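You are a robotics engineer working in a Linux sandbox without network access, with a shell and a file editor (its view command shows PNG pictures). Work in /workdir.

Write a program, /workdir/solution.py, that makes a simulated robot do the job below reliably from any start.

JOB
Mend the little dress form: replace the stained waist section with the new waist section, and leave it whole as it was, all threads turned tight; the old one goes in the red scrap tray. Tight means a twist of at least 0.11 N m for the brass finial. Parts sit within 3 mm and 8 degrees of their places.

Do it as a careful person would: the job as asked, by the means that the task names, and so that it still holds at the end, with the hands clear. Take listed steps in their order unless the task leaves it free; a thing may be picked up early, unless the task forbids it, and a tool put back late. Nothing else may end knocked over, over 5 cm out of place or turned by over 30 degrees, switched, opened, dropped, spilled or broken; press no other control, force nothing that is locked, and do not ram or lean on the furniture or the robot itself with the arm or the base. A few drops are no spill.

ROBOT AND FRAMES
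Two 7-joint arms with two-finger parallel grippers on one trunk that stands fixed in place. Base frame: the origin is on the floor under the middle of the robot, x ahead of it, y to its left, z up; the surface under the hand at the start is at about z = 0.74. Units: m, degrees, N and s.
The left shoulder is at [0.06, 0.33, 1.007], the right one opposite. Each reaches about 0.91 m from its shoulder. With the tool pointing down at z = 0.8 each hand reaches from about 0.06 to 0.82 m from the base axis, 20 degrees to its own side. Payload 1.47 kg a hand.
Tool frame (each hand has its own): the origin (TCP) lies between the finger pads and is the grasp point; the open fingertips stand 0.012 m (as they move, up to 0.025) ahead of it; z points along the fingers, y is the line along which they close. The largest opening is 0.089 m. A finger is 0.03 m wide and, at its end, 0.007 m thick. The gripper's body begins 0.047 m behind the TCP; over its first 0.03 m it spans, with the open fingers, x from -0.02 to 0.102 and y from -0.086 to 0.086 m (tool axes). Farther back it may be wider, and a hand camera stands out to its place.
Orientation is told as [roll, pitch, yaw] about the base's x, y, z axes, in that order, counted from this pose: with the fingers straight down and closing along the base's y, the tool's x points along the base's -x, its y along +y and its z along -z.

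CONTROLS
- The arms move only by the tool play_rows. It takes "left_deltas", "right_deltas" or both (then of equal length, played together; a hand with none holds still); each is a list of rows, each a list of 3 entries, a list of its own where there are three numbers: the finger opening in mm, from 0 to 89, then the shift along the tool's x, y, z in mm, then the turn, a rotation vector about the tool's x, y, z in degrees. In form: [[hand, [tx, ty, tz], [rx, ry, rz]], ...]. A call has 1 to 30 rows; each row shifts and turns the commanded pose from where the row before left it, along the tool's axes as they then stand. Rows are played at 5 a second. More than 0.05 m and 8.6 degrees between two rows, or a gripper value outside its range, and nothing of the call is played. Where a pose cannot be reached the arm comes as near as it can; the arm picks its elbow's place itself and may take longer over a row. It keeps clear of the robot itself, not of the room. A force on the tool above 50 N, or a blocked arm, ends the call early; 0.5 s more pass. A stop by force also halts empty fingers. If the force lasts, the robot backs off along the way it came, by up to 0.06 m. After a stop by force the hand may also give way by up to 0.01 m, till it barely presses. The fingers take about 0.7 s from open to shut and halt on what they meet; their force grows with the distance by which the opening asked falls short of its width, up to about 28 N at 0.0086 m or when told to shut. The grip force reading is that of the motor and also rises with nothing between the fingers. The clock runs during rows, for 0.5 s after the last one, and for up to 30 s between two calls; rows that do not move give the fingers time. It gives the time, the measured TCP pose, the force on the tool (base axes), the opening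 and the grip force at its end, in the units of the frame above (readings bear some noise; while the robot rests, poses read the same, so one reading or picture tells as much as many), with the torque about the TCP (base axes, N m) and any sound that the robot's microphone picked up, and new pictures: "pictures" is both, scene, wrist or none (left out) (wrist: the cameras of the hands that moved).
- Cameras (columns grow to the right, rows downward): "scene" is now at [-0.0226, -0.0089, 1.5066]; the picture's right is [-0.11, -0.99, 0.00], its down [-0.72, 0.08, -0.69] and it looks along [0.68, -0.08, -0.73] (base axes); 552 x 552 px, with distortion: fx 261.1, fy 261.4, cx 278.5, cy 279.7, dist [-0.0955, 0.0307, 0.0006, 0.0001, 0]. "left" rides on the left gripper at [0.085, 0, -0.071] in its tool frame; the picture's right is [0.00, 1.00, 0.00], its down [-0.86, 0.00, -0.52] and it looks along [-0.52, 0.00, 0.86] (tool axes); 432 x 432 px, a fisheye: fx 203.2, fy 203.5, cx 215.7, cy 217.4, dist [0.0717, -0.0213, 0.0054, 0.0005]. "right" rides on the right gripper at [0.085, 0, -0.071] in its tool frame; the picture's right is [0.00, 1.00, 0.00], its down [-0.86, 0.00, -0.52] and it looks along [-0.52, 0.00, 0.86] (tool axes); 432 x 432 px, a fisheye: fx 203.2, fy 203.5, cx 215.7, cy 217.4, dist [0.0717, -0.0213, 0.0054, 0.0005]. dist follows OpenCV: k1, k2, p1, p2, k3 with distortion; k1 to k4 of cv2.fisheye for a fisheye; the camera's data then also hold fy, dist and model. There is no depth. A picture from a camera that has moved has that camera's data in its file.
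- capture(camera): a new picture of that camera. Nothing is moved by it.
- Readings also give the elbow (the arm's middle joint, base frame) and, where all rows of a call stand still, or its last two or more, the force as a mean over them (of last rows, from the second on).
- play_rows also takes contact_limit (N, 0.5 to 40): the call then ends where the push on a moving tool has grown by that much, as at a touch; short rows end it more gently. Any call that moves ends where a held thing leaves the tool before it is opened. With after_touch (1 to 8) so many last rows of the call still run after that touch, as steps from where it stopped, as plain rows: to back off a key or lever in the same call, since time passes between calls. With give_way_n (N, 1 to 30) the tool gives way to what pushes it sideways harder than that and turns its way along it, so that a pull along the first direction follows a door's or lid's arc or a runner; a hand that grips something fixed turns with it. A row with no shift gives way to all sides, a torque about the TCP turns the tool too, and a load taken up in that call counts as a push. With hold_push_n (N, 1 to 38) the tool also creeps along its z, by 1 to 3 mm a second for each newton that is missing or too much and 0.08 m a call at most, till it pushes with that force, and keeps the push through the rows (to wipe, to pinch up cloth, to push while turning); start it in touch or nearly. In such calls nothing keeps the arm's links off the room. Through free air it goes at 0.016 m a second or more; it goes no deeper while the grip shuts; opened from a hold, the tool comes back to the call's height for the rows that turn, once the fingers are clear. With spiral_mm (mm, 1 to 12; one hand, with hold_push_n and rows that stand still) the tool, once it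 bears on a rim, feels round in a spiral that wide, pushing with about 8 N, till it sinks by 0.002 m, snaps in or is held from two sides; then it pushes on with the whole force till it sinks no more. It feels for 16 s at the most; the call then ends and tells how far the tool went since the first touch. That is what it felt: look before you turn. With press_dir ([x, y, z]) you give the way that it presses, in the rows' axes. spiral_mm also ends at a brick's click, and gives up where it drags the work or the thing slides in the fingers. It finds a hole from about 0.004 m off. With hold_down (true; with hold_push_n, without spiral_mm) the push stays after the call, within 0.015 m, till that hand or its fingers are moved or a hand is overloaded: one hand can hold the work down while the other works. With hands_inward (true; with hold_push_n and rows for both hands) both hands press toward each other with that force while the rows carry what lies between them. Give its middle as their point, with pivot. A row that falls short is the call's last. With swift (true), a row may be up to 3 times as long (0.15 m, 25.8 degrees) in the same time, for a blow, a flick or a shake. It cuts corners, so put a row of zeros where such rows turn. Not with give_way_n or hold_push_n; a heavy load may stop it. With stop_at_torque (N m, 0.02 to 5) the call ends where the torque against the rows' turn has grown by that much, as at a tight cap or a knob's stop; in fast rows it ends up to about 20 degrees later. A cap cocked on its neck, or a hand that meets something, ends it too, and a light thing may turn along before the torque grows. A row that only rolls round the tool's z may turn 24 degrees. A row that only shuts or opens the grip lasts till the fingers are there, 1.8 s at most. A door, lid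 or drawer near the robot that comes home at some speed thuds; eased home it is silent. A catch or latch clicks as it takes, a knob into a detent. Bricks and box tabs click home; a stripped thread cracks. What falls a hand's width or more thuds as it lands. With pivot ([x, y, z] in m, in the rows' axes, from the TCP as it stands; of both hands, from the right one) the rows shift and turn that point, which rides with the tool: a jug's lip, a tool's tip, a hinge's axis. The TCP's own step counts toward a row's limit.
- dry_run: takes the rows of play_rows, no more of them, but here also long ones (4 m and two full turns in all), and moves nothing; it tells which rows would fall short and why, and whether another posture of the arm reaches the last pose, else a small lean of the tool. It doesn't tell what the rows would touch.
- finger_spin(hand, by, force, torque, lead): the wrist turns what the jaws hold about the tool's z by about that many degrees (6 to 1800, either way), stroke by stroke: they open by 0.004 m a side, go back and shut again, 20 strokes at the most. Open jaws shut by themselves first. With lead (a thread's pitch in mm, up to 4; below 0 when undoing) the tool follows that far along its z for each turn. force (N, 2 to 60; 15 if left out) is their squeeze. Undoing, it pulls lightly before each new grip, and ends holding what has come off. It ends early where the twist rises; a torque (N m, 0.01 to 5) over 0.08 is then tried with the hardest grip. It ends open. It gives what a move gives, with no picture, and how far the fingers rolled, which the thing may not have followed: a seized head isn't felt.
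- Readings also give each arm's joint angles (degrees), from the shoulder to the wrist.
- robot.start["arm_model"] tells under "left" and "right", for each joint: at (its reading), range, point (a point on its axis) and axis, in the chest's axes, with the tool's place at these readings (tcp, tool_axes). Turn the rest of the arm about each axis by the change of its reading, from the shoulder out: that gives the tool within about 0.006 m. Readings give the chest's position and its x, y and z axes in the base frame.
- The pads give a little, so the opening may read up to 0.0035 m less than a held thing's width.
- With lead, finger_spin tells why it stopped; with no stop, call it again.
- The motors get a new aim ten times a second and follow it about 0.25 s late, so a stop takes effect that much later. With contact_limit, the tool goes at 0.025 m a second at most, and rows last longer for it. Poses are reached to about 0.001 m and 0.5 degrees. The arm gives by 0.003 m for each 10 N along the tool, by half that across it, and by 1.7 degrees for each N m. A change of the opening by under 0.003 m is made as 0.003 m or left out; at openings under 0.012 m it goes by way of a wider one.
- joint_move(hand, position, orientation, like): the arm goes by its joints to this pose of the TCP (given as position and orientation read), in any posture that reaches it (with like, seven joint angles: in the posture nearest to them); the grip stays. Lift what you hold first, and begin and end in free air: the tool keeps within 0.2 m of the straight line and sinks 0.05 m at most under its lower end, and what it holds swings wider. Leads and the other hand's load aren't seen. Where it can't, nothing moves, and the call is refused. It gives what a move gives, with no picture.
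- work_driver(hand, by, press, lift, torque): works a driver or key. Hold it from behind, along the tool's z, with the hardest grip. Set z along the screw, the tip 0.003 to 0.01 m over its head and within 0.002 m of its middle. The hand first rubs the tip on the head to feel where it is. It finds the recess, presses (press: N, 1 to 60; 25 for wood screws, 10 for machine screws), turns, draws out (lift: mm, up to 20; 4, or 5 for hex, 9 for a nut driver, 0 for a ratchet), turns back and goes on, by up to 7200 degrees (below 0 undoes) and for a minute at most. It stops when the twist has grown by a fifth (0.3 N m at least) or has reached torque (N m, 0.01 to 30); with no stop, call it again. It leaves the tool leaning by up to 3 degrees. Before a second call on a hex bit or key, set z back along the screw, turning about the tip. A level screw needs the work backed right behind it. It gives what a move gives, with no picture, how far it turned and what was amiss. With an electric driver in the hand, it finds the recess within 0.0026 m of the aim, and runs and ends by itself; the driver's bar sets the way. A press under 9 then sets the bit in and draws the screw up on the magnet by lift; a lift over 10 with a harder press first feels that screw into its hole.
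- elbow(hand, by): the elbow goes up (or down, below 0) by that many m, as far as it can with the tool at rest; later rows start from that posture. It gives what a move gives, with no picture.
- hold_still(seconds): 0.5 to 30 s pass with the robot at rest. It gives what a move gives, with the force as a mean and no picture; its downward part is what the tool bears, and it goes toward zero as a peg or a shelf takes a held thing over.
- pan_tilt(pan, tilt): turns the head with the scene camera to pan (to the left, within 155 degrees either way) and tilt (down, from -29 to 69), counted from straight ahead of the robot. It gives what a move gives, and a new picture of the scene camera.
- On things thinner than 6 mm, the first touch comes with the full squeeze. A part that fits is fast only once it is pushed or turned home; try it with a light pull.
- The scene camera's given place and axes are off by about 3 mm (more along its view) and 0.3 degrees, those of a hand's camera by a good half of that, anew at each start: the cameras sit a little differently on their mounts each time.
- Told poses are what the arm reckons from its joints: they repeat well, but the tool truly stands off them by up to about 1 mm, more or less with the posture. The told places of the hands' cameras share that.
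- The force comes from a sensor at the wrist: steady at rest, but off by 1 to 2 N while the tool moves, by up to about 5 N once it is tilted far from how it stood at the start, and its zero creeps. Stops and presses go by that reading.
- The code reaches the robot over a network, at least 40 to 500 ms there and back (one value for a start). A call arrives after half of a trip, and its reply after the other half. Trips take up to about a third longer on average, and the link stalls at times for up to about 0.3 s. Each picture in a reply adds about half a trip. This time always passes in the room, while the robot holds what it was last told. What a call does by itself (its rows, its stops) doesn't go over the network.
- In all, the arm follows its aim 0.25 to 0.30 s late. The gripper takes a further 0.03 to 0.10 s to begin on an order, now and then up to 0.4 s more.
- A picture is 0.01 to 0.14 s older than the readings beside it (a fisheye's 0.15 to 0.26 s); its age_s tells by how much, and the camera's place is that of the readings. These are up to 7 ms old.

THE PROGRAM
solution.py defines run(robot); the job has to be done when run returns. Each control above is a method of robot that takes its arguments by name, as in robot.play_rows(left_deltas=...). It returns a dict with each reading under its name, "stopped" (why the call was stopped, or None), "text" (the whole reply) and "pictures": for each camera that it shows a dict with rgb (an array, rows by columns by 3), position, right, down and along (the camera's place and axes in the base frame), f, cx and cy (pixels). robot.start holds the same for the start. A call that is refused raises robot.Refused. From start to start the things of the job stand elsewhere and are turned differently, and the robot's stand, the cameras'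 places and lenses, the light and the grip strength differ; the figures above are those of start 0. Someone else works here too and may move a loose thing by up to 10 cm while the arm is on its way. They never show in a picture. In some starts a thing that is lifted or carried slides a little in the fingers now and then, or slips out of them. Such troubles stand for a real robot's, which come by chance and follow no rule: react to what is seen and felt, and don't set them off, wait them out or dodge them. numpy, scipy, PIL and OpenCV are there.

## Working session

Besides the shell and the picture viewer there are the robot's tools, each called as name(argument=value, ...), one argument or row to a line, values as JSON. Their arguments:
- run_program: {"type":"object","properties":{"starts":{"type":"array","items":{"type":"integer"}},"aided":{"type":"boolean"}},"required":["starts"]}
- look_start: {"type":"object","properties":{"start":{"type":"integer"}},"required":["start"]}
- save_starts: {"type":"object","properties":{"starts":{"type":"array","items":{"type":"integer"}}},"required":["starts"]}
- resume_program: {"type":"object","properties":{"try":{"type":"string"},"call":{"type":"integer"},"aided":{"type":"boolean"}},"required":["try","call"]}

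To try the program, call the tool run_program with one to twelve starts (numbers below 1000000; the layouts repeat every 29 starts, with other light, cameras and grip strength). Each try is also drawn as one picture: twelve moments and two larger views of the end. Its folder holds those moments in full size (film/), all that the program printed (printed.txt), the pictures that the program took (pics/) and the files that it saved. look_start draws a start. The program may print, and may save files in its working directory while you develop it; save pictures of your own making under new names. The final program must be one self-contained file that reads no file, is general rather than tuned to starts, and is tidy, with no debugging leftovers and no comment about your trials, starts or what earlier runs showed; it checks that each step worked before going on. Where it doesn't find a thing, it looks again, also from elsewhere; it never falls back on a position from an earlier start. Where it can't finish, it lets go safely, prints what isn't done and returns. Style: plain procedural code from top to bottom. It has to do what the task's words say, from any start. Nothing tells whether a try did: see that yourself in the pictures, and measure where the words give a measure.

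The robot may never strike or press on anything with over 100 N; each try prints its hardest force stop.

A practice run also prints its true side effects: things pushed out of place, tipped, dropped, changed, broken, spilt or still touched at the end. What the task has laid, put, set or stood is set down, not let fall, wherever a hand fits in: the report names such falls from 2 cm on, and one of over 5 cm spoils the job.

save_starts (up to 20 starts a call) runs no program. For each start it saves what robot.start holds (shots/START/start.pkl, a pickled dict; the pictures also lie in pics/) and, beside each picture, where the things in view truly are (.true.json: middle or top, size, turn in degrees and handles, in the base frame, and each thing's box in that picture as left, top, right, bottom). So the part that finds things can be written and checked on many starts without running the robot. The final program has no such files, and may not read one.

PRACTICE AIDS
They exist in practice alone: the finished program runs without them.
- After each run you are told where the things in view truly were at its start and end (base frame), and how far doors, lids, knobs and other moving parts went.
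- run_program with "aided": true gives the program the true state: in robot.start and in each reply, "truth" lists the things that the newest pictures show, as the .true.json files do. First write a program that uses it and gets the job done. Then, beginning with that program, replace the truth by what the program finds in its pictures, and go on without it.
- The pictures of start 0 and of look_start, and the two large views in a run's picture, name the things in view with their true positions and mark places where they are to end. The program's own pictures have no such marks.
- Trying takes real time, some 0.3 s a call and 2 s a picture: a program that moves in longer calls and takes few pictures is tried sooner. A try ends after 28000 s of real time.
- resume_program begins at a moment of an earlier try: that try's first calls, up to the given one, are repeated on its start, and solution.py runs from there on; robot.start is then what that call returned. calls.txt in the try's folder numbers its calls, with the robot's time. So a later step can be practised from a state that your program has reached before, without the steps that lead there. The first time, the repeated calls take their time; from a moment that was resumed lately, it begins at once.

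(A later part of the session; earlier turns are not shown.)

```bash
cd /workdir && sed -n 1,520p dev/main.py
```

```text
"""Mend the little dress form.

The finial is unscrewed, the parts above the waist are lifted off the post and laid in a row,
the stained waist goes to the red tray, and the form is built up again on the new waist.
Everything is found with the hand cameras, by fitting the parts' outlines to the pictures.

A hand pose is (position, heading, tilt): the fingers point down at tilt 0 and lean towards
the heading as the tilt grows. A part's pose is (middle of its underside, axes).
"""
from itertools import product

import cv2
import numpy as np
from scipy.ndimage import gaussian_filter1d
from scipy.spatial import cKDTree
from scipy.spatial.transform import Rotation

# Heights in m.
TABLE = 0.74
TRAY_FLOOR = 0.744
BODY_BASE = 0.795
BAR_TOP = 0.967
STUD_TOP = 0.981
THREAD_LENGTH = 0.006
SEAT = {'finial': 0.969, 'neck': 0.949, 'shoulder': 0.927, 'chest': 0.905, 'bust': 0.883,
        'rib': 0.861, 'old waist': 0.839, 'new waist': 0.839}
UPPER_PARTS = ['finial', 'neck', 'shoulder', 'chest', 'bust', 'rib']
ROUND_PARTS = ['finial', 'neck']

# Shapes in mm. The body: height, half length, depth to the front, depth to the back.
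BODY = [(0, 41.8, 26.2, 28.8), (11, 43, 26.3, 32.3), (22, 42.8, 26.4, 31.3), (33, 38.9, 25.3, 27.8),
        (44, 33.2, 23.2, 23.8), (55, 31.6, 22.1, 22), (66, 31.4, 22.5, 21.5), (77, 33.9, 23.8, 21.6),
        (88, 36.7, 29.2, 23.7), (99, 38, 33.5, 23.8), (110, 39.2, 32.1, 24.7), (121, 40, 27, 24.7),
        (132, 43, 22.8, 24), (138, 46.3, 20.6, 22.6), (143, 44.6, 19.2, 20.6), (148, 35, 17.6, 18.1),
        (154, 18.6, 14.4, 14.9)]
FINIAL = [(0, 13.4), (17.2, 13.45), (21, 6), (22, 5), (27.7, 7.6), (31.2, 5), (34, 2.3)]
NECK = [(0, 14.1), (10, 14.1), (20, 14.1)]
NECK_FACETS = 12

# Colours after white balance: warmth, greenness and how far each may stray.
COLOUR = {'cream': (0.42, 0.075, 0.2, 0.055), 'brown': (0.65, -0.055, 0.4, 0.06),
          'brass': (1.4, 0.35, 0.6, 0.17), 'red': (1.1, -0.5, 0.5, 0.25),
          'green': (-0.08, 0.17, 0.15, 0.09), 'grey': (0, 0, 0.14, 0.06)}
BURNT_OUT = 295    # brightness from which a pixel has lost its colour, so that it may be cream

# How freely a fit may shift (m) and turn (rad) a shape, about the base's axes.
STANDING = (0.02, 0.02, 1e-4, 1e-4, 1e-4, 0.4)
LEVEL = (0.01, 0.01, 0.003, 1e-4, 1e-4, 0.4)
NEAR_BY = (0.002, 0.002, 0.001, 0.03, 0.03, 0.07)
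ANY_WAY = (0.01, 0.01, 0.005, 0.15, 0.15, 0.15)
GOOD_FIT = 0.5

CELL = 0.0025
GRID = np.stack(np.meshgrid(np.arange(0.1, 0.95, CELL), np.arange(-0.6, 0.7, CELL), 0, indexing='ij'), -1)[:, :, 0]

SIDE = {'left': 1, 'right': -1}
SIDE_TILT = 60
SAFE_HEIGHT = 1.05
ROW = {'finial': 0.565, 'neck': 0.495, 'shoulder': 0.41, 'chest': 0.3, 'bust': 0.195, 'rib': 0.095,
       'old waist': 0, 'new waist': 0}
TIGHT = 0.14    # N m, the least twist that is accepted for the finial
FIRM = 0.25     # N m, the twist at which tightening ends at the latest
TRIES = 6

READING = {}    # the robot's newest readings
GRIP = {}       # hand: the opening asked for, mm
LENS = {}       # hand: white balance and mounting error of its camera
HELD = {}       # hand: name of the part it carries, and that part's pose in the tool's axes
PLACE = {}      # name: pose of a part that is off the form, as last seen
FORM = {}       # the form's pose, the parts on it and what is known of its post
BENCH = {}      # trays, free surface, the row and the hands' tasks


class Unfinished(Exception):
    """The job cannot go on."""


class Lost(Exception):
    """The part is not where it should be and has to be looked for."""


def up(height):
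    return np.array([0, 0, height])


def at_height(point, height):
    return np.array([point[0], point[1], height])


def towards(heading):
    return np.array([np.cos(np.radians(heading)), np.sin(np.radians(heading)), 0])


def bearing(vector):
    return np.degrees(np.arctan2(vector[1], vector[0]))


def wrap(angle):
    return (angle + 180) % 360 - 180


def apart(a, b):
    return np.linalg.norm(np.asarray(a)[..., :2] - np.asarray(b)[..., :2], axis=-1)


def turned(yaw, pitch=0):
    return Rotation.from_euler('yz', [pitch, yaw], degrees=True).as_matrix()


# ---------------------------------------------------------------- shapes

def ring(height, half, front, back, squareness):
    angle = np.linspace(0, 2 * np.pi, 48, endpoint=False)
    x, y = (np.sign(v) * np.abs(v) ** (2 / squareness) for v in (np.cos(angle), np.sin(angle)))
    return np.stack([half * x, np.where(y < 0, front, back) * y, np.full(48, height)], 1) / 1000


def body_rings(low, high):
    """The body's outlines between two heights, measured from the lower one."""
    low, high = (round((height - BODY_BASE) * 1000) for height in (low, high))
    return np.array([ring(z - low, *size, 2.35) for z, *size in BODY if low <= z <= high])


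def shape_of(name):
    if name == 'finial':
        rings, hole, colour = np.array([ring(z, r, r, r, 2) for z, r in FINIAL]), None, 'brass'
    elif name == 'neck':
        rings, hole, colour = np.array([ring(z, r, r, r, 2) for z, r in NECK]), ring(0, 8, 8, 8, 2), 'brown'
    else:
        rings, hole, colour = body_rings(SEAT[name], SEAT[name] + 0.022), ring(0, 7, 3.6, 3.6, 20), 'cream'
    front, back = rings[..., 1].min(), rings[..., 1].max()
    return {'rings': rings, 'hole': hole, 'colour': colour, 'height': rings[..., 2].max(),
            'width': (back - front) * 1000, 'middle': (back + front) / 2}


SHAPE = {name: shape_of(name) for name in SEAT}


def body_up_to(height):
    return {'rings': body_rings(BODY_BASE, height), 'hole': None, 'colour': 'cream'}


def centre_of(name, pose):
    return pose[0] + pose[1] @ [0, SHAPE[name]['middle'], SHAPE[name]['height'] / 2]


def points_of(name, pose):
    return SHAPE[name]['rings'].reshape(-1, 3) @ pose[1].T + pose[0]


# ---------------------------------------------------------------- pictures

def project(view, points):
    offset = points - view['position']
    x, y, z = offset @ view['right'], offset @ view['down'], offset @ view['along']
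    radius = np.hypot(x, y) + 1e-12
    angle = np.arctan2(radius, z)
    scale = angle * np.polyval([*view['dist'][3::-1], 1], angle ** 2) / radius
    return np.stack([view['cx'] + view['f'] * x * scale, view['cy'] + view['fy'] * y * scale], -1)


def sample(view, pixels):
    pixels = pixels.astype(np.float32)
    return cv2.remap(view['rgb'], pixels[..., 0], pixels[..., 1], cv2.INTER_LINEAR)


def from_above(view, height):
    return sample(view, project(view, GRID + up(height)))


def chroma(rgb):
    red, green, blue = np.moveaxis(np.log(rgb + 8), -1, 0)
    return red - blue, green - (red + blue) / 2


def likeness(rgb, colour):
    warmth, greenness = chroma(rgb)
    warm, green, warm_spread, green_spread = COLOUR[colour]
    like = 1 / (1 + (((warmth - warm) / warm_spread) ** 2 + ((greenness - green) / green_spread) ** 2) ** 2 / 2)
    return np.maximum(like, 0.33 * (rgb.mean(-1) > BURNT_OUT)) if colour == 'cream' else like


def smooth(image, size):
    return cv2.blur(np.float32(image), (int(size / CELL) | 1,) * 2)


def camera_axes(view):
    return np.array([view['right'], view['down'], view['along']])


def white_balance(view):
    """Gains that make the table grey. Its colour is close to that of the white gripper, low in the picture."""
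    warm, green = chroma(np.median(view['rgb'][370:420, 130:300], (0, 1)))
    rgb = from_above(view, TABLE)[(abs(GRID[..., 0] - 0.42) < 0.12) & (abs(GRID[..., 1]) < 0.45)]
    warmth, greenness = chroma(rgb)
    grey = np.median(rgb[(abs(warmth - warm + 0.09) < 0.25) & (abs(greenness - green) < 0.06) & (rgb.mean(1) > 70)], 0)
    return grey.mean() / grey


def view_of(picture, hand):
    """A picture with its highlights spread out, its colour cast taken off and burnt-out red made up from the rest."""
    view = {key: np.array(picture[key], float)
            for key in ('position', 'right', 'down', 'along', 'f', 'fy', 'cx', 'cy', 'dist')}
    rgb = np.float32(picture['rgb'])
    view['rgb'] = rgb + np.float32(0.013) * np.maximum(rgb - 190, 0) ** 2
    if hand not in LENS:
        LENS[hand] = {'white': white_balance(view), 'shift': np.zeros(3), 'checks': 0}
    view['rgb'] *= LENS[hand]['white']
    red, green, blue = np.moveaxis(view['rgb'], -1, 0)
    view['rgb'][..., 0] = np.maximum(red, (rgb[..., 0] > 248) * green * np.sqrt(green / (blue + 1)))
    view['position'] += LENS[hand]['shift'] @ camera_axes(view)
    return view


def outline(view, rings, count):
    """Pixels round the outline of a stack of rings, their outward normals and their places in space."""
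    pixels = project(view, rings)
    corner, zoom = pixels.min((0, 1)), 400 / np.ptp(pixels, axis=(0, 1)).max()
    drawn = np.round((pixels - corner) * zoom + 2).astype(np.int32)
    mask = np.zeros((405, 405), np.uint8)
    for k in range(max(1, len(drawn) - 1)):
        cv2.fillConvexPoly(mask, cv2.convexHull(drawn[k:k + 2].reshape(-1, 2)), 1)
    line = max(cv2.findContours(mask, cv2.RETR_EXTERNAL, cv2.CHAIN_APPROX_NONE)[0], key=len)[:, 0].astype(float)
    chosen = np.linspace(0, len(line), count, endpoint=False).astype(int)
    tangent = gaussian_filter1d(line, 6, 0, order=1, mode='wrap')[chosen]
    normal = tangent[:, ::-1] * [-1, 1] / (np.linalg.norm(tangent, axis=1, keepdims=True) + 1e-9)
    line = (gaussian_filter1d(line, 3, 0, mode='wrap')[chosen] - 2) / zoom + corner
    return line, normal, rings.reshape(-1, 3)[cKDTree(pixels.reshape(-1, 2)).query(line)[1]]


def find_edges(view, line, normal, reach, colour, contrast):
    """How far along each normal the colour ends, and how sure that is."""
    steps = np.arange(-reach - 2.5, reach + 2.6, 0.5)
    rgb = sample(view, line[:, None] + steps[:, None] * normal[:, None])
    like = likeness(gaussian_filter1d(rgb, 1, 1), colour)
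    slope = gaussian_filter1d(rgb, 1.4, 1, order=1) * 4 / (rgb.mean((1, 2), keepdims=True) + 15)
    red, green, blue = np.moveaxis(slope, -1, 0)
    strength = np.sqrt(slope.mean(2) ** 2 + 4 * (red - blue) ** 2 + 4 * (2 * green - red - blue) ** 2)
    before, here, after = strength[:, 4:-6], strength[:, 5:-5], strength[:, 6:-4]
    merit = (here >= before) * (here > after) * here / (here + 0.25)
    merit *= (like[:, :-10] + 0.1) * (1.15 - contrast * like[:, 10:])
    best = np.arange(len(line)), (merit / (1 + (steps[5:-5] / (0.7 * reach)) ** 2)).argmax(1)
    between = (before - after)[best] / np.minimum((before - 2 * here + after)[best], -1e-6) / 4
    return steps[best[1] + 5] + np.clip(between, -0.3, 0.3), np.minimum(merit[best] / 0.4, 1)


def pull_to_edges(view, shape, pose, freedom, with_hole, shares):
    """Move a shape towards the edges that lie within these shares of its size, step by step."""
    position, axes = pose
    freedom, total = np.array(freedom), np.zeros(6)
    size = np.ptp(project(view, shape['rings'] @ axes.T + position), axis=(0, 1)).max()
    for share in shares:
        reach = float(np.clip(round(share * size), 2, 16))
        line, normal, places = outline(view, shape['rings'] @ axes.T + position, 100)
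        found = [(normal, places, *find_edges(view, line, normal, reach, shape['colour'], 1))]
        if with_hole and shape['hole'] is not None and share <= 0.03 and abs(axes[2, 2]) > 0.7:
            rim = shape['hole'] + up(shape['height'] * (axes[2, 2] > 0))
            line, normal, places = outline(view, rim[None] @ axes.T + position, 24)
            found.append((-normal, places, *find_edges(view, line, -normal, reach, shape['colour'], 0.15)))
        normal, places, offset, sureness = map(np.concatenate, zip(*found))
        basis = np.eye(3)[:, None]
        motions = np.concatenate([basis + 0 * places, np.cross(basis, places - position)]) * 1e-5
        effect = ((project(view, places + motions) - project(view, places)) * normal).sum(2).T * 1e5 * freedom
        step = np.zeros(6)
        for spread in (reach / 2, reach / 4, max(reach / 6, 0.4)):
            weighted = effect.T * sureness / (1 + ((offset - effect @ step) / spread) ** 2)
            step = np.linalg.solve(weighted @ effect + 2 * np.eye(6), weighted @ offset - 2 * total)
        total += step
        position = position + (step * freedom)[:3]
        axes = Rotation.from_rotvec((step * freedom)[3:]).as_matrix() @ axes
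    return (position, axes), np.mean(sureness / (1 + ((offset - effect @ step) / 0.8) ** 2))


def best_of(fits):
    return max(fits, key=lambda result: result[1], default=(None, 0))


def fit(view, shape, pose, freedom, with_hole=True):
    """Move a shape till its outline lies on the picture's edges. Gives the pose and a quality from 0 to 1."""
    shares = (0.15, 0.11, 0.08, 0.05, 0.03, 0.02, 0.015, 0.015)
    return best_of(pull_to_edges(view, shape, pose, freedom, with_hole, shares[first:]) for first in (0, 4))


def stripe_vote(view, name, pose):
    """Only a section's front has a black stripe: 1 if the side in view agrees, -1 if not, 0 if neither shows."""
    if name == 'old waist':    # stains hide its stripe, and scrap may lie any way round
        return 1
    girth, brim = SHAPE[name]['rings'][[1, 2 if pose[1][2, 2] > 0 else 0]]
    for face in (-1, 1):
        depth = (face * girth[:, 1]).max()
        overhang = (face * brim[:, 1]).max() - depth
        spots = np.array([[x, face * depth, girth[0, 2]] for x in np.linspace(-0.01, 0.01, 9)]) @ pose[1].T + pose[0]
        sight = view['position'] - spots[4]
        if overhang < 0.003 and face * pose[1][:, 1] @ sight > 0.4 * np.linalg.norm(sight):
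            shade = sample(view, project(view, spots)[None])[0].mean(1)
            return -face if shade[3:6].min() < 0.65 * min(shade[0], shade[-1]) else face
    return 0


def floor_at(point):
    in_tray = apart(point, BENCH['tray']) < 0.075 or apart(point, BENCH['spares']) < 0.07
    return TRAY_FLOOR if in_tray else TABLE


def resting_poses(name, centre):
    """The ways in which a part can lie with its centre at this place."""
    if name in ROUND_PARTS:
        pitches = (90, 119) if name == 'finial' else (90,)
        ways = [turned(BENCH['row yaw'])] + [turned(yaw, pitch) for yaw in range(0, 360, 30) for pitch in pitches]
    elif name == 'old waist':
        ways = [turned(BENCH['row yaw'] + swing) for swing in range(-75, 90, 30)]
    else:
        ways = [turned(yaw, pitch) for yaw in range(0, 360, 30) for pitch in (0, 180)]
    for axes in ways:
        pose = (np.zeros(3), axes)
        yield at_height(centre - centre_of(name, pose), floor_at(centre) - points_of(name, pose)[:, 2].min()), axes


def with_slant(view, name, pose, quality):
    """Improve on a section's level fit where it may lean on the form's foot or on a tray's rim."""
    centre = centre_of(name, pose)
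    on_rim = any(0.035 < apart(centre, BENCH[tray]) < 0.14 for tray in ('tray', 'spares'))
    if name in ROUND_PARTS or not (on_rim or apart(centre, FORM['pose'][0]) < 0.11):
        return pose, quality
    slants = [Rotation.from_rotvec(0.2 * towards(way)).as_matrix() @ pose[1] for way in (0, 90, 180, 270)]
    starts = [(centre - centre_of(name, (up(-0.003), axes)), axes) for axes in slants]
    slanting, better = best_of(fit(view, SHAPE[name], start, ANY_WAY) for start in starts)
    return (slanting, better) if better > quality + 0.1 else (pose, quality)


def ways_round(view, name, fits):
    """A section's best fit for each way up and each way round, with its stripe counted in."""
    along = best_of(fits)[0][1][:, 0]
    for upside, front in product((1, -1), repeat=2):
        alike = [(pose, quality) for pose, quality in fits
                 if upside * pose[1][2, 2] > 0 and front * pose[1][:, 0] @ along > 0]
        if alike:
            pose, quality = with_slant(view, name, *best_of(alike))
            yield pose, quality + 0.1 * min(stripe_vote(view, name, pose), 0) + 0.02 * (pose[1][2, 2] - 1)


def colour_patches(view, name):
    """For each cell of the table, how much of a patch as wide as the part has its colour. The form is left out."""
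    like = likeness(from_above(view, TABLE + 0.018), SHAPE[name]['colour'])
    for height in np.arange(BODY_BASE - 0.02, body_top() + 0.01, 0.02):
        share = (height - TABLE - 0.018) / (view['position'][2] - TABLE - 0.018)
        like *= apart(GRID + share * (view['position'] - GRID), FORM['pose'][0]) > 0.046
    return smooth(like * BENCH['top'], SHAPE[name]['width'] / 1000)


def spot_part(view, name, near, radius, count=5):
    """Fit the part to so many patches of its colour on the table, the best fit first."""
    shape = SHAPE[name]
    like = colour_patches(view, name) * (apart(GRID, near) < radius)
    for other, pose in PLACE.items():
        if other != name and SHAPE[other]['colour'] == shape['colour']:
            like *= apart(GRID, pose[0]) > 0.035
    found, least = [], 0.22 if name == 'finial' else 0.35    # glints hide much of the brass's colour
    while like.max() > least and len(found) < count:
        peak = GRID[np.unravel_index(like.argmax(), like.shape)]
        patch = (apart(GRID, peak) < 0.03) & (like > 0.8 * like.max())
        fits = [fit(view, shape, pose, LEVEL) for pose in resting_poses(name, GRID[patch].mean(0))]
        found.append(best_of(fits if name in ROUND_PARTS else ways_round(view, name, fits)))
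        like *= apart(GRID, peak) > 0.05
    return sorted(found, key=lambda result: -result[1])


def spot_form(views):
    """The dark round foot with the cream body over it."""
    span = np.arange(-30, 31) * CELL
    radius = np.hypot(*np.meshgrid(span, span))
    inside, outside = abs(radius - 0.052) < 0.006, abs(radius - 0.068) < 0.006
    template = np.float32(outside / outside.sum() - inside / inside.sum())
    score = 0
    for view in views:
        rim = cv2.filter2D(np.log(from_above(view, TABLE + 0.004).mean(2) + 30), -1, template)
        cream = smooth(likeness(from_above(view, BODY_BASE + 0.02), 'cream'), 0.06)
        score = score + np.maximum(rim, 0) * (cream + 0.1) * (GRID[..., 0] > 0.3)
    return GRID[np.unravel_index(score.argmax(), score.shape)] + up(BODY_BASE) if score.max() > 0.1 else None


def spot_tray(views):
    """The corners of the red tray's rim."""
    red = np.max([likeness(from_above(view, TABLE + 0.02), 'red') for view in views], 0) > 0.5
    count, labels, stats, _ = cv2.connectedComponentsWithStats(np.uint8(red))
    for k in 1 + np.argsort(-stats[1:, cv2.CC_STAT_AREA])[:2]:
        box = cv2.minAreaRect(np.float32(GRID[labels == k][:, :2]))
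        if abs(min(box[1]) - 0.132) < 0.015 and abs(max(box[1]) - 0.152) < 0.015:
            return cv2.boxPoints(box).astype(float)
    return None


def map_table(views):
    """Where the table top is, and where it is bare."""
    bare = 0
    for view in views:
        rgb = from_above(view, TABLE)
        lit = rgb.mean(2) > 0.4 * np.percentile(rgb.mean(2), 75)
        bare = np.maximum(bare, lit * (likeness(rgb, 'grey') + likeness(rgb, 'green') > 0.5))
    BENCH['bare'] = smooth(bare, 0.03) > 0.8
    off_table = (BENCH['bare'][:, abs(GRID[0, :, 1]) < 0.3].mean(1) < 0.5) & (GRID[:, 0, 0] < 0.4)
    BENCH['edge'] = GRID[off_table, 0, 0].max(initial=0.19) - 0.008
    BENCH['top'] = GRID[..., 0] > BENCH['edge']
    BENCH['bare'] &= BENCH['top']


# ---------------------------------------------------------------- room for the hand

def tool_axes(heading, tilt):
    return turned(heading, -tilt) @ np.diag([1, -1, -1])


def cells(points):
    return np.clip(np.round((points[..., :2] - GRID[0, 0, :2]) / CELL).astype(int), 0, np.array(GRID.shape[:2]) - 1)


def height_map(without=None, snug=False):
    """How high the things on the table stand, with a margin round them. If snug, the form is its bare body."""
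    heights = np.where(~BENCH['bare'] & (GRID[..., 0] > BENCH['edge'] + 0.2), TABLE + 0.06, 0).astype(np.float32)
    heights[(apart(GRID, BENCH['tray']) < 0.12) | (apart(GRID, BENCH['spares']) < 0.1)] = 0
    around = (GRID - FORM['pose'][0]) @ FORM['pose'][1]
    distance = apart(around, (0, 0))
    heights[distance < 0.1] = np.minimum(heights[distance < 0.1], 0 if snug else TABLE + 0.025)
    cv2.polylines(heights, [cells(BENCH['rim'])[:, ::-1].astype(np.int32)], True, TABLE + 0.025, 2)
    for name, pose in PLACE.items():
        if name != without:
            points = points_of(name, pose)
            cv2.fillConvexPoly(heights, cv2.convexHull(cells(points)[:, ::-1].astype(np.int32)), points[:, 2].max())
    heights[apart(around * [1, 1.35, 0], (0, 0)) < 0.049 if snug else distance < 0.058] = SEAT['neck'] + 0.008
    heights[distance < 0.025] = 1.012
    return cv2.dilate(heights, np.ones((3, 3)))


def hand_points(opening):
    """Points that fill the fingers, the gripper's body, the camera and the wrist, in the tool's axes."""
    half = opening / 2000
    boxes = [((-0.015, 0.015), (half, half + 0.01), (0, 0.02)), ((-0.015, 0.015), (half, half + 0.02), (-0.045, 0)),
             ((-0.02, 0.02), (0, 0.086), (-0.08, -0.047)), ((0.02, 0.11), (0, 0.035), (-0.11, -0.068)),
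             ((-0.058, 0.04), (0, 0.04), (-0.12, -0.084)), ((-0.05, 0.05), (0, 0.05), (-0.3, -0.12))]
    points = np.vstack([np.stack(np.meshgrid(*(np.linspace(a, b, int((b - a) / 0.012) + 2) for a, b in box)), -1)
                        .reshape(-1, 3) for box in boxes])
    return np.vstack([points, points * [1, -1, 1]])


def is_clear(heights, points, poses):
    for position, heading, tilt in poses:
        placed = points @ tool_axes(heading, tilt).T + position
        if np.any(placed[:, 2] < heights[tuple(cells(placed).T)]):
            return False
    return True


def bulk(hand, opening):
    points = hand_points(opening)
    return np.vstack([points, points_of(*HELD[hand])]) if hand in HELD else points


# ---------------------------------------------------------------- moving

def within_wrist(hand, heading):
    """The heading, counted within the one turn that this wrist can make."""
    return wrap(heading + 40 * SIDE[hand]) - 40 * SIDE[hand]


def measured_axes(hand):
    return Rotation.from_euler('xyz', READING[hand + '_orientation'], degrees=True).as_matrix() @ np.diag([-1, 1, -1])


def hand_pose(hand):
    axes = measured_axes(hand)
    heading = within_wrist(hand, bearing(axes[:, 1]) + 90)
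    tilt = np.degrees(np.arctan2(axes[:, 2] @ towards(heading), -axes[2, 2]))
    return np.array(READING[hand + '_position']), heading, tilt


def raised(pose, height):
    return pose[0] + up(height), pose[1], pose[2]


def poses_along(start, path, step, turn):
    poses = []
    for goal in path:
        swing = np.hypot(goal[1] - start[1], goal[2] - start[2])
        count = int(max(np.linalg.norm(goal[0] - start[0]) / step, swing / turn)) + 1
        poses += [tuple(a + (b - a) * k / count for a, b in zip(start, goal)) for k in range(1, count + 1)]
        start = goal
    return poses


def rows_along(hand, path, step, turn):
    position, axes, rows = hand_pose(hand)[0], measured_axes(hand), []
    for goal, heading, tilt in poses_along(hand_pose(hand), path, step, turn):
        goal_axes = tool_axes(heading, tilt)
        rows.append([GRIP[hand], (axes.T @ (goal - position) * 1000).tolist(),
                     Rotation.from_matrix(axes.T @ goal_axes).as_rotvec(degrees=True).tolist()])
        position, axes = goal, goal_axes
    return rows


def still(hand, count=1):
    return [[GRIP[hand], [0, 0, 0], [0, 0, 0]]] * count


def gap(hand):
    return READING[hand + '_finger_gap'] * 1000


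def play(robot, hand, rows, **options):
    """Play rows; True if nothing stopped them. Raises Lost when a carried part leaves the fingers."""
    for first in range(0, len(rows), 30):
        READING.update(robot.play_rows(**{hand + '_deltas': rows[first:first + 30]}, **options))
        record(hand, options)  #DBG
        if hand in HELD and (gap(hand) < GRIP[hand] + 5 or 'left the tool' in str(READING['stopped'])):
            say('SLIP', HELD[hand][0], state(hand), loud=True)  #DBG
            del HELD[hand]
            raise Lost
        if READING['stopped']:
            return False
    return True
```

```bash
cd /workdir && sed -n 520,1040p dev/main.py
```

```text
def move(robot, hand, *path, step=0.04, **options):
    """Go through these poses in straight lines; True if the last one is reached."""
    unhindered = play(robot, hand, rows_along(hand, path, step, 7), **options)
    if unhindered and np.linalg.norm(hand_pose(hand)[0] - path[-1][0]) > 0.008: say('SHORT', path[-1], state(hand), loud=True)  #DBG
    return unhindered and np.linalg.norm(hand_pose(hand)[0] - path[-1][0]) < 0.008


def rise(robot, hand, height):
    move(robot, hand, raised(hand_pose(hand), height), step=0.02)


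def rise_to(robot, hand, height):
    if hand_pose(hand)[0][2] < height - 0.002:
        rise(robot, hand, height - hand_pose(hand)[0][2])


def settle(robot, hand, pose):
    for _ in range(3):
        if np.linalg.norm(hand_pose(hand)[0] - pose[0]) > 0.0006 or abs(hand_pose(hand)[1] - pose[1]) > 1:
            move(robot, hand, pose, step=0.01)


def set_grip(robot, hand, opening):
    GRIP[hand] = float(min(opening, 89))
    play(robot, hand, still(hand))


def route(hand, goal):
    """The lowest way to the goal that keeps the hand and its load off the things on the table."""
    start, heights, points = hand_pose(hand), height_map(), bulk(hand, max(gap(hand), GRIP[hand]))
    points = np.vstack([points, points + measured_axes(hand).T @ up(-0.01)])
    if is_clear(heights, points, poses_along(start, [goal], 0.015, 5)):
        return [goal]
    for level in (0.85, 0.95, SAFE_HEIGHT):
        first, last = (raised(pose, max(level - pose[0][2], 0)) for pose in (start, goal))
        if is_clear(heights, points, poses_along(first, [last], 0.015, 5)):
            break
    return [first, last, goal]


def go_to(robot, hand, goal, *onward):
    """Go to the goal if it and the onward poses are in reach from the arm's posture; True once there."""
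    way = route(hand, goal)
    try:
        trial = robot.dry_run(**{hand + '_deltas': rows_along(hand, [*way, *onward], 0.25, 40)})
    except robot.Refused:
        return False
    if 'every row is in reach' not in trial['text']:
        return False
    there = move(robot, hand, *way)
    if READING['stopped']:
        say('KNOCK', READING['stopped'], state(hand), loud=True)  #DBG
        rise(robot, hand, 0.06)
        BENCH['knocks'] += 1
        if BENCH['knocks'] > 2:
            raise Unfinished(f'the {hand} arm keeps meeting something')
    return there


def unwind(robot, hand, position, heading):
    """Swing the arm into a posture like its first one; False if it finds no way from here."""
    say('UNWIND', state(hand), READING[hand + '_joint angles'], loud=True)  #DBG
    try:
        READING.update(robot.joint_move(hand=hand, position=position.tolist(), orientation=[0, 0, wrap(heading + 180)],
                                        like=robot.start[hand + '_joint angles']))
    except robot.Refused:
        say('NO WAY', loud=True)  #DBG
        return False
    record(hand, {})  #DBG
    return True


def rest(robot, hand):
    """Take the hand up and to its own side, out of the other's way, and unwind the arm if need be."""
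    position, heading = np.array([0.27, 0.45 * SIDE[hand], 1.27]), -130 * SIDE[hand]
    there = np.linalg.norm(hand_pose(hand)[0] - position) < 0.02 or go_to(robot, hand, (position, heading, 0))
    if there and READING[hand + '_joint angles'][5] >= 0:
        return
    rise_to(robot, hand, 1.17)
    for share in (0, 0.2, 0.3, 0.5, 1, 1):
        if hand_pose(hand)[0][2] > 1.11 and unwind(robot, hand, position, heading):
            return
        _, wound, tilt = hand_pose(hand)
        move(robot, hand, (position, wound + share * (heading - wound), tilt - share * tilt))
    if np.linalg.norm(hand_pose(hand)[0] - position) > 0.1:
        raise Unfinished(f'the {hand} arm cannot get clear of the table')


def travel(robot, hand, goal, *onward):
    """Go to the goal with the other hand out of the way, an empty hand also by way of its resting place."""
    if any(abs(heading + 40 * SIDE[hand]) > 165 for _, heading, _ in (goal, *onward)):
        return False
    rest(robot, 'left' if hand == 'right' else 'right')
    if go_to(robot, hand, goal, *onward):
        return True
    if hand in HELD:
        return False
    rest(robot, hand)
    return go_to(robot, hand, goal, *onward)


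def look(robot, hand):
    play(robot, hand, still(hand), pictures='wrist')
    return view_of(READING['pictures'][hand], hand)


# ---------------------------------------------------------------- finding things

def hand_for(point):
    return 'left' if point[1] > 0 else 'right'


def overviews(robot, near):
    """Pictures of the table from one high place after another, the nearest first."""
    places = sorted([(0.42, 0.05, 0), (0.42, 0.3, 0), (0.42, -0.2, 0)], key=lambda place: apart(place, near))
    for x, y, tilt in places + [(0.5, 0.15, -15), (0.36, -0.05, 20)]:
        hand = next(iter(HELD), hand_for((x, y)))
        if travel(robot, hand, (np.array([x, y, 1.09]), -170 * SIDE[hand], tilt)):
            yield look(robot, hand)


def survey(robot):
    """Find the form, the trays and the free part of the table."""
    views = [view_of(robot.start['pictures'][hand], hand) for hand in SIDE]
    for shift in ([0.05, 0.08, 0], [-0.08, 0.05, 0.03], [0.1, -0.08, 0], None):
        centre, rim = spot_form(views), spot_tray(views)
        if centre is not None and rim is not None:
            break
        if shift is None:
            raise Unfinished('the dress form or the red tray is not to be seen')
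        position, heading, tilt = hand_pose('left')
        move(robot, 'left', (position + shift, heading, tilt))
        views.append(look(robot, 'left'))
    map_table(views)
    FORM.update(pose=(centre, turned(-90)), parts=['old waist', *UPPER_PARTS[::-1]], bias=[])
    BENCH.update(rim=rim, tray=rim.mean(0), spares=centre, turner=hand_for(centre), knocks=0)
    green = np.max([smooth(likeness(from_above(view, TABLE + 0.008), 'green'), 0.11) for view in views], 0)
    score = green * np.max([colour_patches(view, 'new waist') for view in views], 0)
    BENCH['spares'] = GRID[np.unravel_index(score.argmax(), score.shape)]
    say('survey', centre, BENCH['tray'], BENCH['spares'], BENCH['edge'])  #DBG


def body_top():
    return min(SEAT['neck'], SEAT[FORM['parts'][-1]] + 0.022) if FORM['parts'] else SEAT['new waist']


def see_form(view, afresh=False):
    """Update the form's pose from a picture, in which it may have one more section on; False if it does not show."""
    shapes = [body_up_to(top) for top in {body_top(), min(body_top() + 0.022, SEAT['neck'])}]
    pose, quality = best_of(fit(view, shape, FORM['pose'], STANDING) for shape in shapes)
    if afresh or quality < 0.6:
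        centres = [centre for centre in (pose[0], spot_form([view])) if centre is not None]
        yaws = bearing(FORM['pose'][1][:, 0]) + (np.arange(0, 360, 30) if afresh else np.array([-25, 0, 25]))
        pose, quality = best_of(fit(view, shape, (centre, turned(yaw)), STANDING)
                                for shape in shapes for centre in centres for yaw in yaws)
    say('form', pose[0], round(bearing(pose[1][:, 0]), 1), 'q%.2f' % quality, true('form', pose))  #DBG
    if quality > 0.4:
        FORM['pose'] = pose
    return quality > 0.4


def watch_form(robot, hand, viewpoint, afresh=False):
    """Go to the pose that viewpoint() gives and look at the form, till it is seen to stand still there."""
    elsewhere = overviews(robot, FORM['pose'][0])
    for _ in range(TRIES):
        before = FORM['pose']
        if not travel(robot, hand, viewpoint()):
            rest(robot, hand)
            continue
        view = look(robot, hand)
        if not see_form(view, afresh):
            if not any(see_form(other, afresh) for other in elsewhere):
                break
        elif apart(before[0], FORM['pose'][0]) < 0.008 and before[1][:, 0] @ FORM['pose'][1][:, 0] > 0.995:
            return view
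    raise Unfinished('the dress form is not to be seen standing')


def plan_row():
    """Choose the hand that carries the parts and the line on the table where they wait."""
    yaw = bearing(FORM['pose'][1][:, 0])
    hand = 'left' if wrap(2 * yaw + 184) > 0 else 'right'
    x = min(FORM['pose'][0][0] - 0.15, BENCH['tray'][0] - 0.16, 0.37)
    BENCH.update({'carrier': hand, 'row x': max(x, 0.32, BENCH['edge'] + 0.07), 'row yaw': 90 * np.sign(yaw),
                  'turn': 0 if yaw * SIDE[hand] < 0 else 180})
    say('row', BENCH['carrier'], BENCH['turner'], BENCH['row x'])  #DBG


def grip_on(hand, name, pose, heading, tilt):
    """The hand pose that takes an upright part, with the finger tips just above its underside."""
    lean = np.radians(tilt)
    height = 0.0247 * np.cos(lean) + 0.015 * abs(np.sin(lean)) + 0.0012
    position = at_height(centre_of(name, pose), pose[0][2] + height) - 0.0115 * np.sin(lean) * towards(heading)
    return position, within_wrist(hand, heading), tilt


def side_grip(name, pose):
    return grip_on(BENCH['carrier'], name, pose, bearing(pose[1][:, 0]) + BENCH['turn'], SIDE_TILT)


def on_post(height):
    return at_height(FORM['pose'][0], height), FORM['pose'][1]


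def facing_on_post(name):
    """A part's axes on the post. The neck's go through its flats, as it rolls in a grip on its corners."""
    return turned(180 / NECK_FACETS * SIDE[BENCH['carrier']] * (name == 'neck')) @ FORM['pose'][1]


def loose_seat(name):
    """The height to which the part slides down the post."""
    return SEAT[name] + THREAD_LENGTH * (name == 'finial')


def over_post():
    position, heading, tilt = side_grip('neck', on_post(1.018))
    return position - 0.03 * towards(heading), heading, tilt


def beside_post():
    """From here the form shows past a part in the hand."""
    position, heading, tilt = side_grip('neck', on_post(STUD_TOP + 0.008))
    return position - 0.09 * towards(heading) - [0.11, 0, 0], heading, tilt


def height_on_post(view, name):
    """The height of the part's underside if it is on the post, else None."""
    seat, scores = loose_seat(name), {}
    for height in [seat] + [height for height in (BAR_TOP, STUD_TOP) if height > seat]:
        expected, gain = on_post(height), 0
        if height == seat and name not in ROUND_PARTS:
            without, with_it = (fit(view, body_up_to(top), FORM['pose'], STANDING) for top in (seat, seat + 0.022))
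            expected, gain = (at_height(with_it[0][0], seat), with_it[0][1]), with_it[1] - without[1]
        pose, quality = fit(view, SHAPE[name], expected, NEAR_BY, with_hole=False)
        scores[height] = quality + gain - 40 * np.linalg.norm(pose[0] - expected[0])
    say('on post', name, {h: round(q, 2) for h, q in scores.items()})  #DBG
    return max(scores, key=scores.get) if max(scores.values()) > 0.41 else None


def check_post(robot, name):
    """Look whether the part is on the post, and note how high."""
    if name in FORM['parts']:
        FORM['parts'].remove(name)
    FORM['height'] = height_on_post(watch_form(robot, BENCH['carrier'], beside_post), name)
    if FORM['height'] is not None:
        FORM['parts'].append(name)
    return FORM['height'] is not None


def look_closely(robot, point, side):
    """A close, slanting picture of a place on the table: from this side if there is room, else from another."""
    hand = hand_for(point)
    GRIP[hand] = 89.0
    for heading in (side, side + 25, side - 25, side + 180, -170 * SIDE[hand], -90 * SIDE[hand]):
        for height, distance in ((0.87, 0.06), (0.95, 0.11), (SAFE_HEIGHT, 0.17)):
            viewpoint = at_height(point + distance * towards(heading), height), within_wrist(hand, heading), 0
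            if is_clear(height_map(), hand_points(89), [raised(viewpoint, -0.02)]) and travel(robot, hand, viewpoint):
                return look(robot, hand)
    return None


def inspect(robot, name, pose):
    """Look whether the part lies about here, from one side and then the other, till it shows which way round."""
    PLACE.pop(name, None)
    face = -pose[1][:, 1]
    for attempt in range(3):
        view = look_closely(robot, pose[0], bearing(face))
        found, quality = best_of(spot_part(view, name, pose[0], 0.06) if view else ())
        say('inspect', name, describe(found), 'q%.2f' % quality, found and stripe_vote(view, name, found), true(name, found))  #DBG
        if quality > GOOD_FIT:
            pose = PLACE[name] = found
            if name in ROUND_PARTS or stripe_vote(view, name, pose) > 0:
                break
        elif attempt or not view:
            break
        face = pose[1][:, 1] * np.sign(pose[1][:, 1] @ (pose[0] - view['position']))
    return name in PLACE


def doubt(point, refuted):
    """What speaks against a find here: that other things have lain here all along, or that a close look failed."""
    near_work = min(apart(point, place) for place in (FORM['pose'][0], BENCH['tray'], BENCH['spares'])) < 0.13
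    cluttered = not near_work and point[0] > BENCH['edge'] + 0.1 and not BENCH['bare'][tuple(cells(point))]
    return 0.3 * cluttered + 0.2 * sum(apart(point, place) < 0.04 for place in refuted)


def search(robot, name, near):
    """Look over the table for a part, from one place after another, and then closely at what is most like it."""
    PLACE.pop(name, None)
    refuted = []
    for view in overviews(robot, near):
        found = [(pose, quality) for pose, quality in spot_part(view, name, near, 0.9, 15) if quality > 0.35]
        found.sort(key=lambda result: doubt(result[0][0], refuted) - result[1])
        say('search', name, [(describe(pose), round(quality, 2), doubt(pose[0], refuted)) for pose, quality in found])  #DBG
        for pose, _ in found[:2]:
            if inspect(robot, name, pose):
                return
            refuted.append(pose[0])
    raise Unfinished(f'the {name} is not to be found')


def follow(view, name):
    """Update a part's place from a close picture; gives how far it has moved."""
    before = PLACE[name]
    pose, quality = with_slant(view, name, *fit(view, SHAPE[name], before, LEVEL))
    if quality < GOOD_FIT:
        pose, quality = best_of(spot_part(view, name, before[0], 0.14))
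        if quality > GOOD_FIT and name not in ROUND_PARTS and pose[1][:, 0] @ before[1][:, 0] < 0.5:
            quality = 0
    say('follow', name, describe(pose), 'q%.2f' % quality, true(name, pose))  #DBG
    if quality < GOOD_FIT:
        raise Lost
    PLACE[name] = at_height(pose[0], pose[0][2] + floor_at(pose[0]) - points_of(name, pose)[:, 2].min()), pose[1]
    return apart(centre_of(name, pose), centre_of(name, before))


def check_camera(view, hand, name):
    """A section on the table stands at a known height: correct the camera's place by it."""
    if name in UPPER_PARTS and name not in ROUND_PARTS and LENS[hand]['checks'] < 4:
        error = fit(view, SHAPE[name], PLACE[name], LEVEL)[0][0][2] - PLACE[name][0][2]
        LENS[hand]['checks'] += 1
        LENS[hand]['shift'] = LENS[hand]['shift'] - camera_axes(view) @ up(error / LENS[hand]['checks'])
        say('lens', LENS[hand]['shift'] * 1000)  #DBG


def held_pose(hand):
    position, axes = HELD[hand][1]
    return hand_pose(hand)[0] + measured_axes(hand) @ position, measured_axes(hand) @ axes


def hold(hand, name, pose):
    axes = measured_axes(hand)
    HELD[hand] = name, (axes.T @ (pose[0] - hand_pose(hand)[0]), axes.T @ pose[1])


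def see_held(view, hand):
    """Measure how the part sits in the fingers; False if that does not show."""
    name, expected = HELD[hand][0], held_pose(hand)
    ahead = 0.008 * towards(hand_pose(hand)[1])
    starts = [(expected[0] + shift, expected[1]) for shift in (0, ahead, -ahead, up(-0.008))]
    pose, quality = best_of(fit(view, SHAPE[name], start, ANY_WAY) for start in starts)
    lean = np.degrees(np.arccos(min(pose[1][2, 2], 1)))  #DBG
    if name in ROUND_PARTS:
        pose = pose[0], Rotation.align_vectors([pose[1][:, 2]], [expected[1][:, 2]])[0].as_matrix() @ expected[1]
    if pose[1][2, 2] > np.cos(np.radians(13 if name in ROUND_PARTS else 6)):
        level = turned(bearing(pose[1][:, 0]))
        position = fit(view, SHAPE[name], (pose[0], level), LEVEL)[0][0]
        has_slid = abs(position[2] - expected[0][2]) > 0.004
        pose = position if has_slid else at_height(position, expected[0][2]), level
    say('held', name, 'moved', ((pose[0] - expected[0]) * 1000).round(1), 'lean %.1f q%.2f' % (lean, quality), true(name, pose))  #DBG
    if quality > 0.35:
        hold(hand, name, pose)
    return quality > 0.35


# ---------------------------------------------------------------- turning the finial

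def twist(robot, hand, angle, rate=24, pitch=0, shift=(0, 0, 0), **options):
    """Turn the hand about the upright through its grasp point, clockwise from above, sinking a pitch (mm) a turn."""
    lean = np.radians(BENCH['lean'])
    down = np.array([-np.sin(lean), 0, np.cos(lean)])
    count = int(np.ceil(abs(angle) / min(rate, 8 if lean else 24))) or 8
    if 'hold_push_n' in options:
        options['press_dir'] = down.tolist()
    way = down * pitch * angle / 360 + measured_axes(hand).T @ shift * 1000
    return play(robot, hand, [[GRIP[hand], (way / count).tolist(), (down * angle / count).tolist()]] * count, **options)


def plan_strokes(robot):
    """Choose the least lean of the hand at which it can work round the finial."""
    hand, centre = BENCH['turner'], FORM['pose'][0]
    middle = bearing(centre - [0.06, 0.33 * SIDE[hand], 0])
    for lean, swing in ((0, 120), (20, 55), (30, 40)):
        if travel(robot, hand, *((at_height(centre, SAFE_HEIGHT), middle + k * swing, lean) for k in (0, -1, 1))):
            BENCH.update(lean=lean, swing=swing, middle=middle)
            say('strokes', lean, swing, middle)  #DBG
            return
    raise Unfinished('the finial is out of reach')


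def see_finial(view, near):
    starts = [near] + [near + 0.008 * towards(way) for way in range(0, 360, 60)]
    pose, quality = best_of(fit(view, SHAPE['finial'], (start, np.eye(3)), LEVEL) for start in starts)
    say('finial', pose[0], 'q%.2f' % quality, true('finial', pose))  #DBG
    return pose[0] if quality > 0.4 else None


def centre_on_finial(robot):
    """Put the open fingers round the finial and give the middle of its underside.

    Looks from three sides tell the finial's place apart from the camera's mounting error.
    """
    hand, middle, swing, lean = (BENCH[key] for key in ('turner', 'middle', 'swing', 'lean'))
    GRIP[hand] = 60.0
    for _ in range(3):
        view = watch_form(robot, hand, lambda: (at_height(FORM['pose'][0], SAFE_HEIGHT), middle, lean))
        near = see_finial(view, on_post(SEAT['finial'] + 0.003)[0])
        if near is None or not move(robot, hand, (at_height(near, 1.003), middle, lean), step=0.005, contact_limit=3):
            continue
        seen, terms = [], []
        for heading in (middle, middle - swing, middle + swing):
            twist(robot, hand, hand_pose(hand)[1] - heading)
            seen.append(see_finial(look(robot, hand), near))
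            terms.append(np.hstack([np.eye(2), turned(heading)[:2, :2]]))
        if all(place is not None for place in seen):
            solution = np.linalg.lstsq(np.vstack(terms), np.array(seen)[:, :2].ravel(), rcond=None)[0]
            say('centre', solution, true('finial', (at_height(solution, np.mean(seen, 0)[2]), None)))  #DBG
            return at_height(solution, np.mean(seen, 0)[2])
    raise Unfinished('the finial is not to be seen on the post')


def grip_finial(robot, centre, heading, lift):
    """Go round with open fingers and take the finial, which stands this much over its seat."""
    hand, lean = BENCH['turner'], BENCH['lean']
    set_grip(robot, hand, 42)
    twist(robot, hand, hand_pose(hand)[1] - heading)
    height = grip_on(hand, 'finial', on_post(SEAT['finial'] + max(lift, 0.001) + 0.002), heading, lean)[0][2]
    settle(robot, hand, (at_height(centre, height), heading, lean))
    set_grip(robot, hand, 13)
    if abs(gap(hand) - SHAPE['finial']['width']) > 4:
        raise Unfinished('the fingers do not find the finial')


def leave_finial(robot):
    set_grip(robot, BENCH['turner'], 60)
    rise_to(robot, BENCH['turner'], SAFE_HEIGHT)


def unscrew_finial(robot, lift=0):
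    """Turn the finial till a light pull lifts it, and leave it standing on the stud.

    A finial that binds at the start of the thread is run in a little first.
    """
    hand, middle, swing = (BENCH[key] for key in ('turner', 'middle', 'swing'))
    centre, binds = centre_on_finial(robot), lift > 0
    if not lift:
        FORM['tight height'] = centre[2]
        grip_finial(robot, centre, middle - swing, lift)
        twist(robot, hand, 0, hold_push_n=4)
        twist(robot, hand, -30, rate=2, hold_push_n=4, stop_at_torque=0.3)
    for _ in range(int(4000 / (2 * swing))):
        near_end = lift > 0.85 * THREAD_LENGTH
        if near_end and binds:
            say('EASE', loud=True)  #DBG
            grip_finial(robot, centre, middle + swing, lift)
            twist(robot, hand, min(2 * swing, 110), pitch=1, stop_at_torque=0.15)
        grip_finial(robot, centre, middle - swing, lift)
        start = hand_pose(hand)[1]
        binds = not twist(robot, hand, -2 * swing, pitch=1, stop_at_torque=0.1 if near_end else 0.22)
        lift = min(lift + (hand_pose(hand)[1] - start) / 360000, THREAD_LENGTH)
        say('unscrew', round(lift * 360000), binds, state(hand), true_finial())  #DBG
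        if lift > 0.85 * THREAD_LENGTH:
            pose = hand_pose(hand)
            free = move(robot, hand, raised(pose, 0.0025), step=0.001, contact_limit=3)
            say('pull', free, state(hand))  #DBG
            move(robot, hand, pose, step=0.002)
            if free:
                leave_finial(robot)
                FORM['height'] = loose_seat('finial')
                return
    raise Unfinished('the finial does not come loose')


def tighten(robot, centre, lift):
    """Turn the finial home in small steps, pressing the form on the table and yielding sideways; gives its twist."""
    hand, heading, twists = BENCH['turner'], BENCH['middle'] + 40, []
    set_grip(robot, hand, 42)
    twist(robot, hand, hand_pose(hand)[1] - heading)
    play(robot, hand, still(hand, 2))
    idle_force, idle_twist = np.array(READING[hand + '_ft_force']), READING[hand + '_moment'][2]
    grip_finial(robot, centre, heading, lift)
    for angle in [0] + [6] * 13:
        strain = at_height(READING[hand + '_ft_force'] - idle_force, 0)
        twist(robot, hand, angle, rate=3, shift=0.0003 * strain, hold_push_n=5)
        twists.append(READING[hand + '_moment'][2] - idle_twist)
        if twists[-1] > FIRM or sum(value > TIGHT for value in twists) == 3:
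            break
    say('tighten', np.round(twists, 2), state(hand))  #DBG
    return max(twists)


def screw_on_finial(robot):
    """Screw the finial down from where it stands on the stud till it is as low as it was; gives its twist."""
    hand, middle, swing = (BENCH[key] for key in ('turner', 'middle', 'swing'))
    rest(robot, hand)
    centre = centre_on_finial(robot)
    lift = centre[2] - FORM['tight height']
    for stroke in range(int(5000 / (2 * swing))):
        grip_finial(robot, centre, middle + swing, lift)
        start = hand_pose(hand)[1]
        if stroke * 2 * swing < 400:
            unhindered = twist(robot, hand, 2 * swing, rate=15, hold_push_n=2, stop_at_torque=0.1)
        elif lift > 0.0025:
            unhindered = twist(robot, hand, 2 * swing, pitch=1, stop_at_torque=0.08)
        else:
            unhindered = twist(robot, hand, 2 * swing, rate=8, hold_push_n=5, stop_at_torque=0.1)
        lift -= (start - hand_pose(hand)[1]) / 360000
        say('screw %.1f' % (lift * 1000), unhindered, state(hand), true_finial())  #DBG
        borne = 0 if unhindered else tighten(robot, centre, lift)
        if borne > TIGHT:
            leave_finial(robot)
            if centre_on_finial(robot)[2] > FORM['tight height'] + 0.002:
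                raise Unfinished('the finial binds before it is down')
            leave_finial(robot)
            return borne
    raise Unfinished('the finial does not get tight')


# ---------------------------------------------------------------- handling the parts

def opening_for(name):
    return min(SHAPE[name]['width'] + 25, 89.0)


def close_on(robot, hand, name, pose):
    """Shut the fingers; True if what they meet is as wide as the part."""
    width = SHAPE[name]['width']
    set_grip(robot, hand, max(width - 16, 13))
    say('grip', name, state(hand))  #DBG
```

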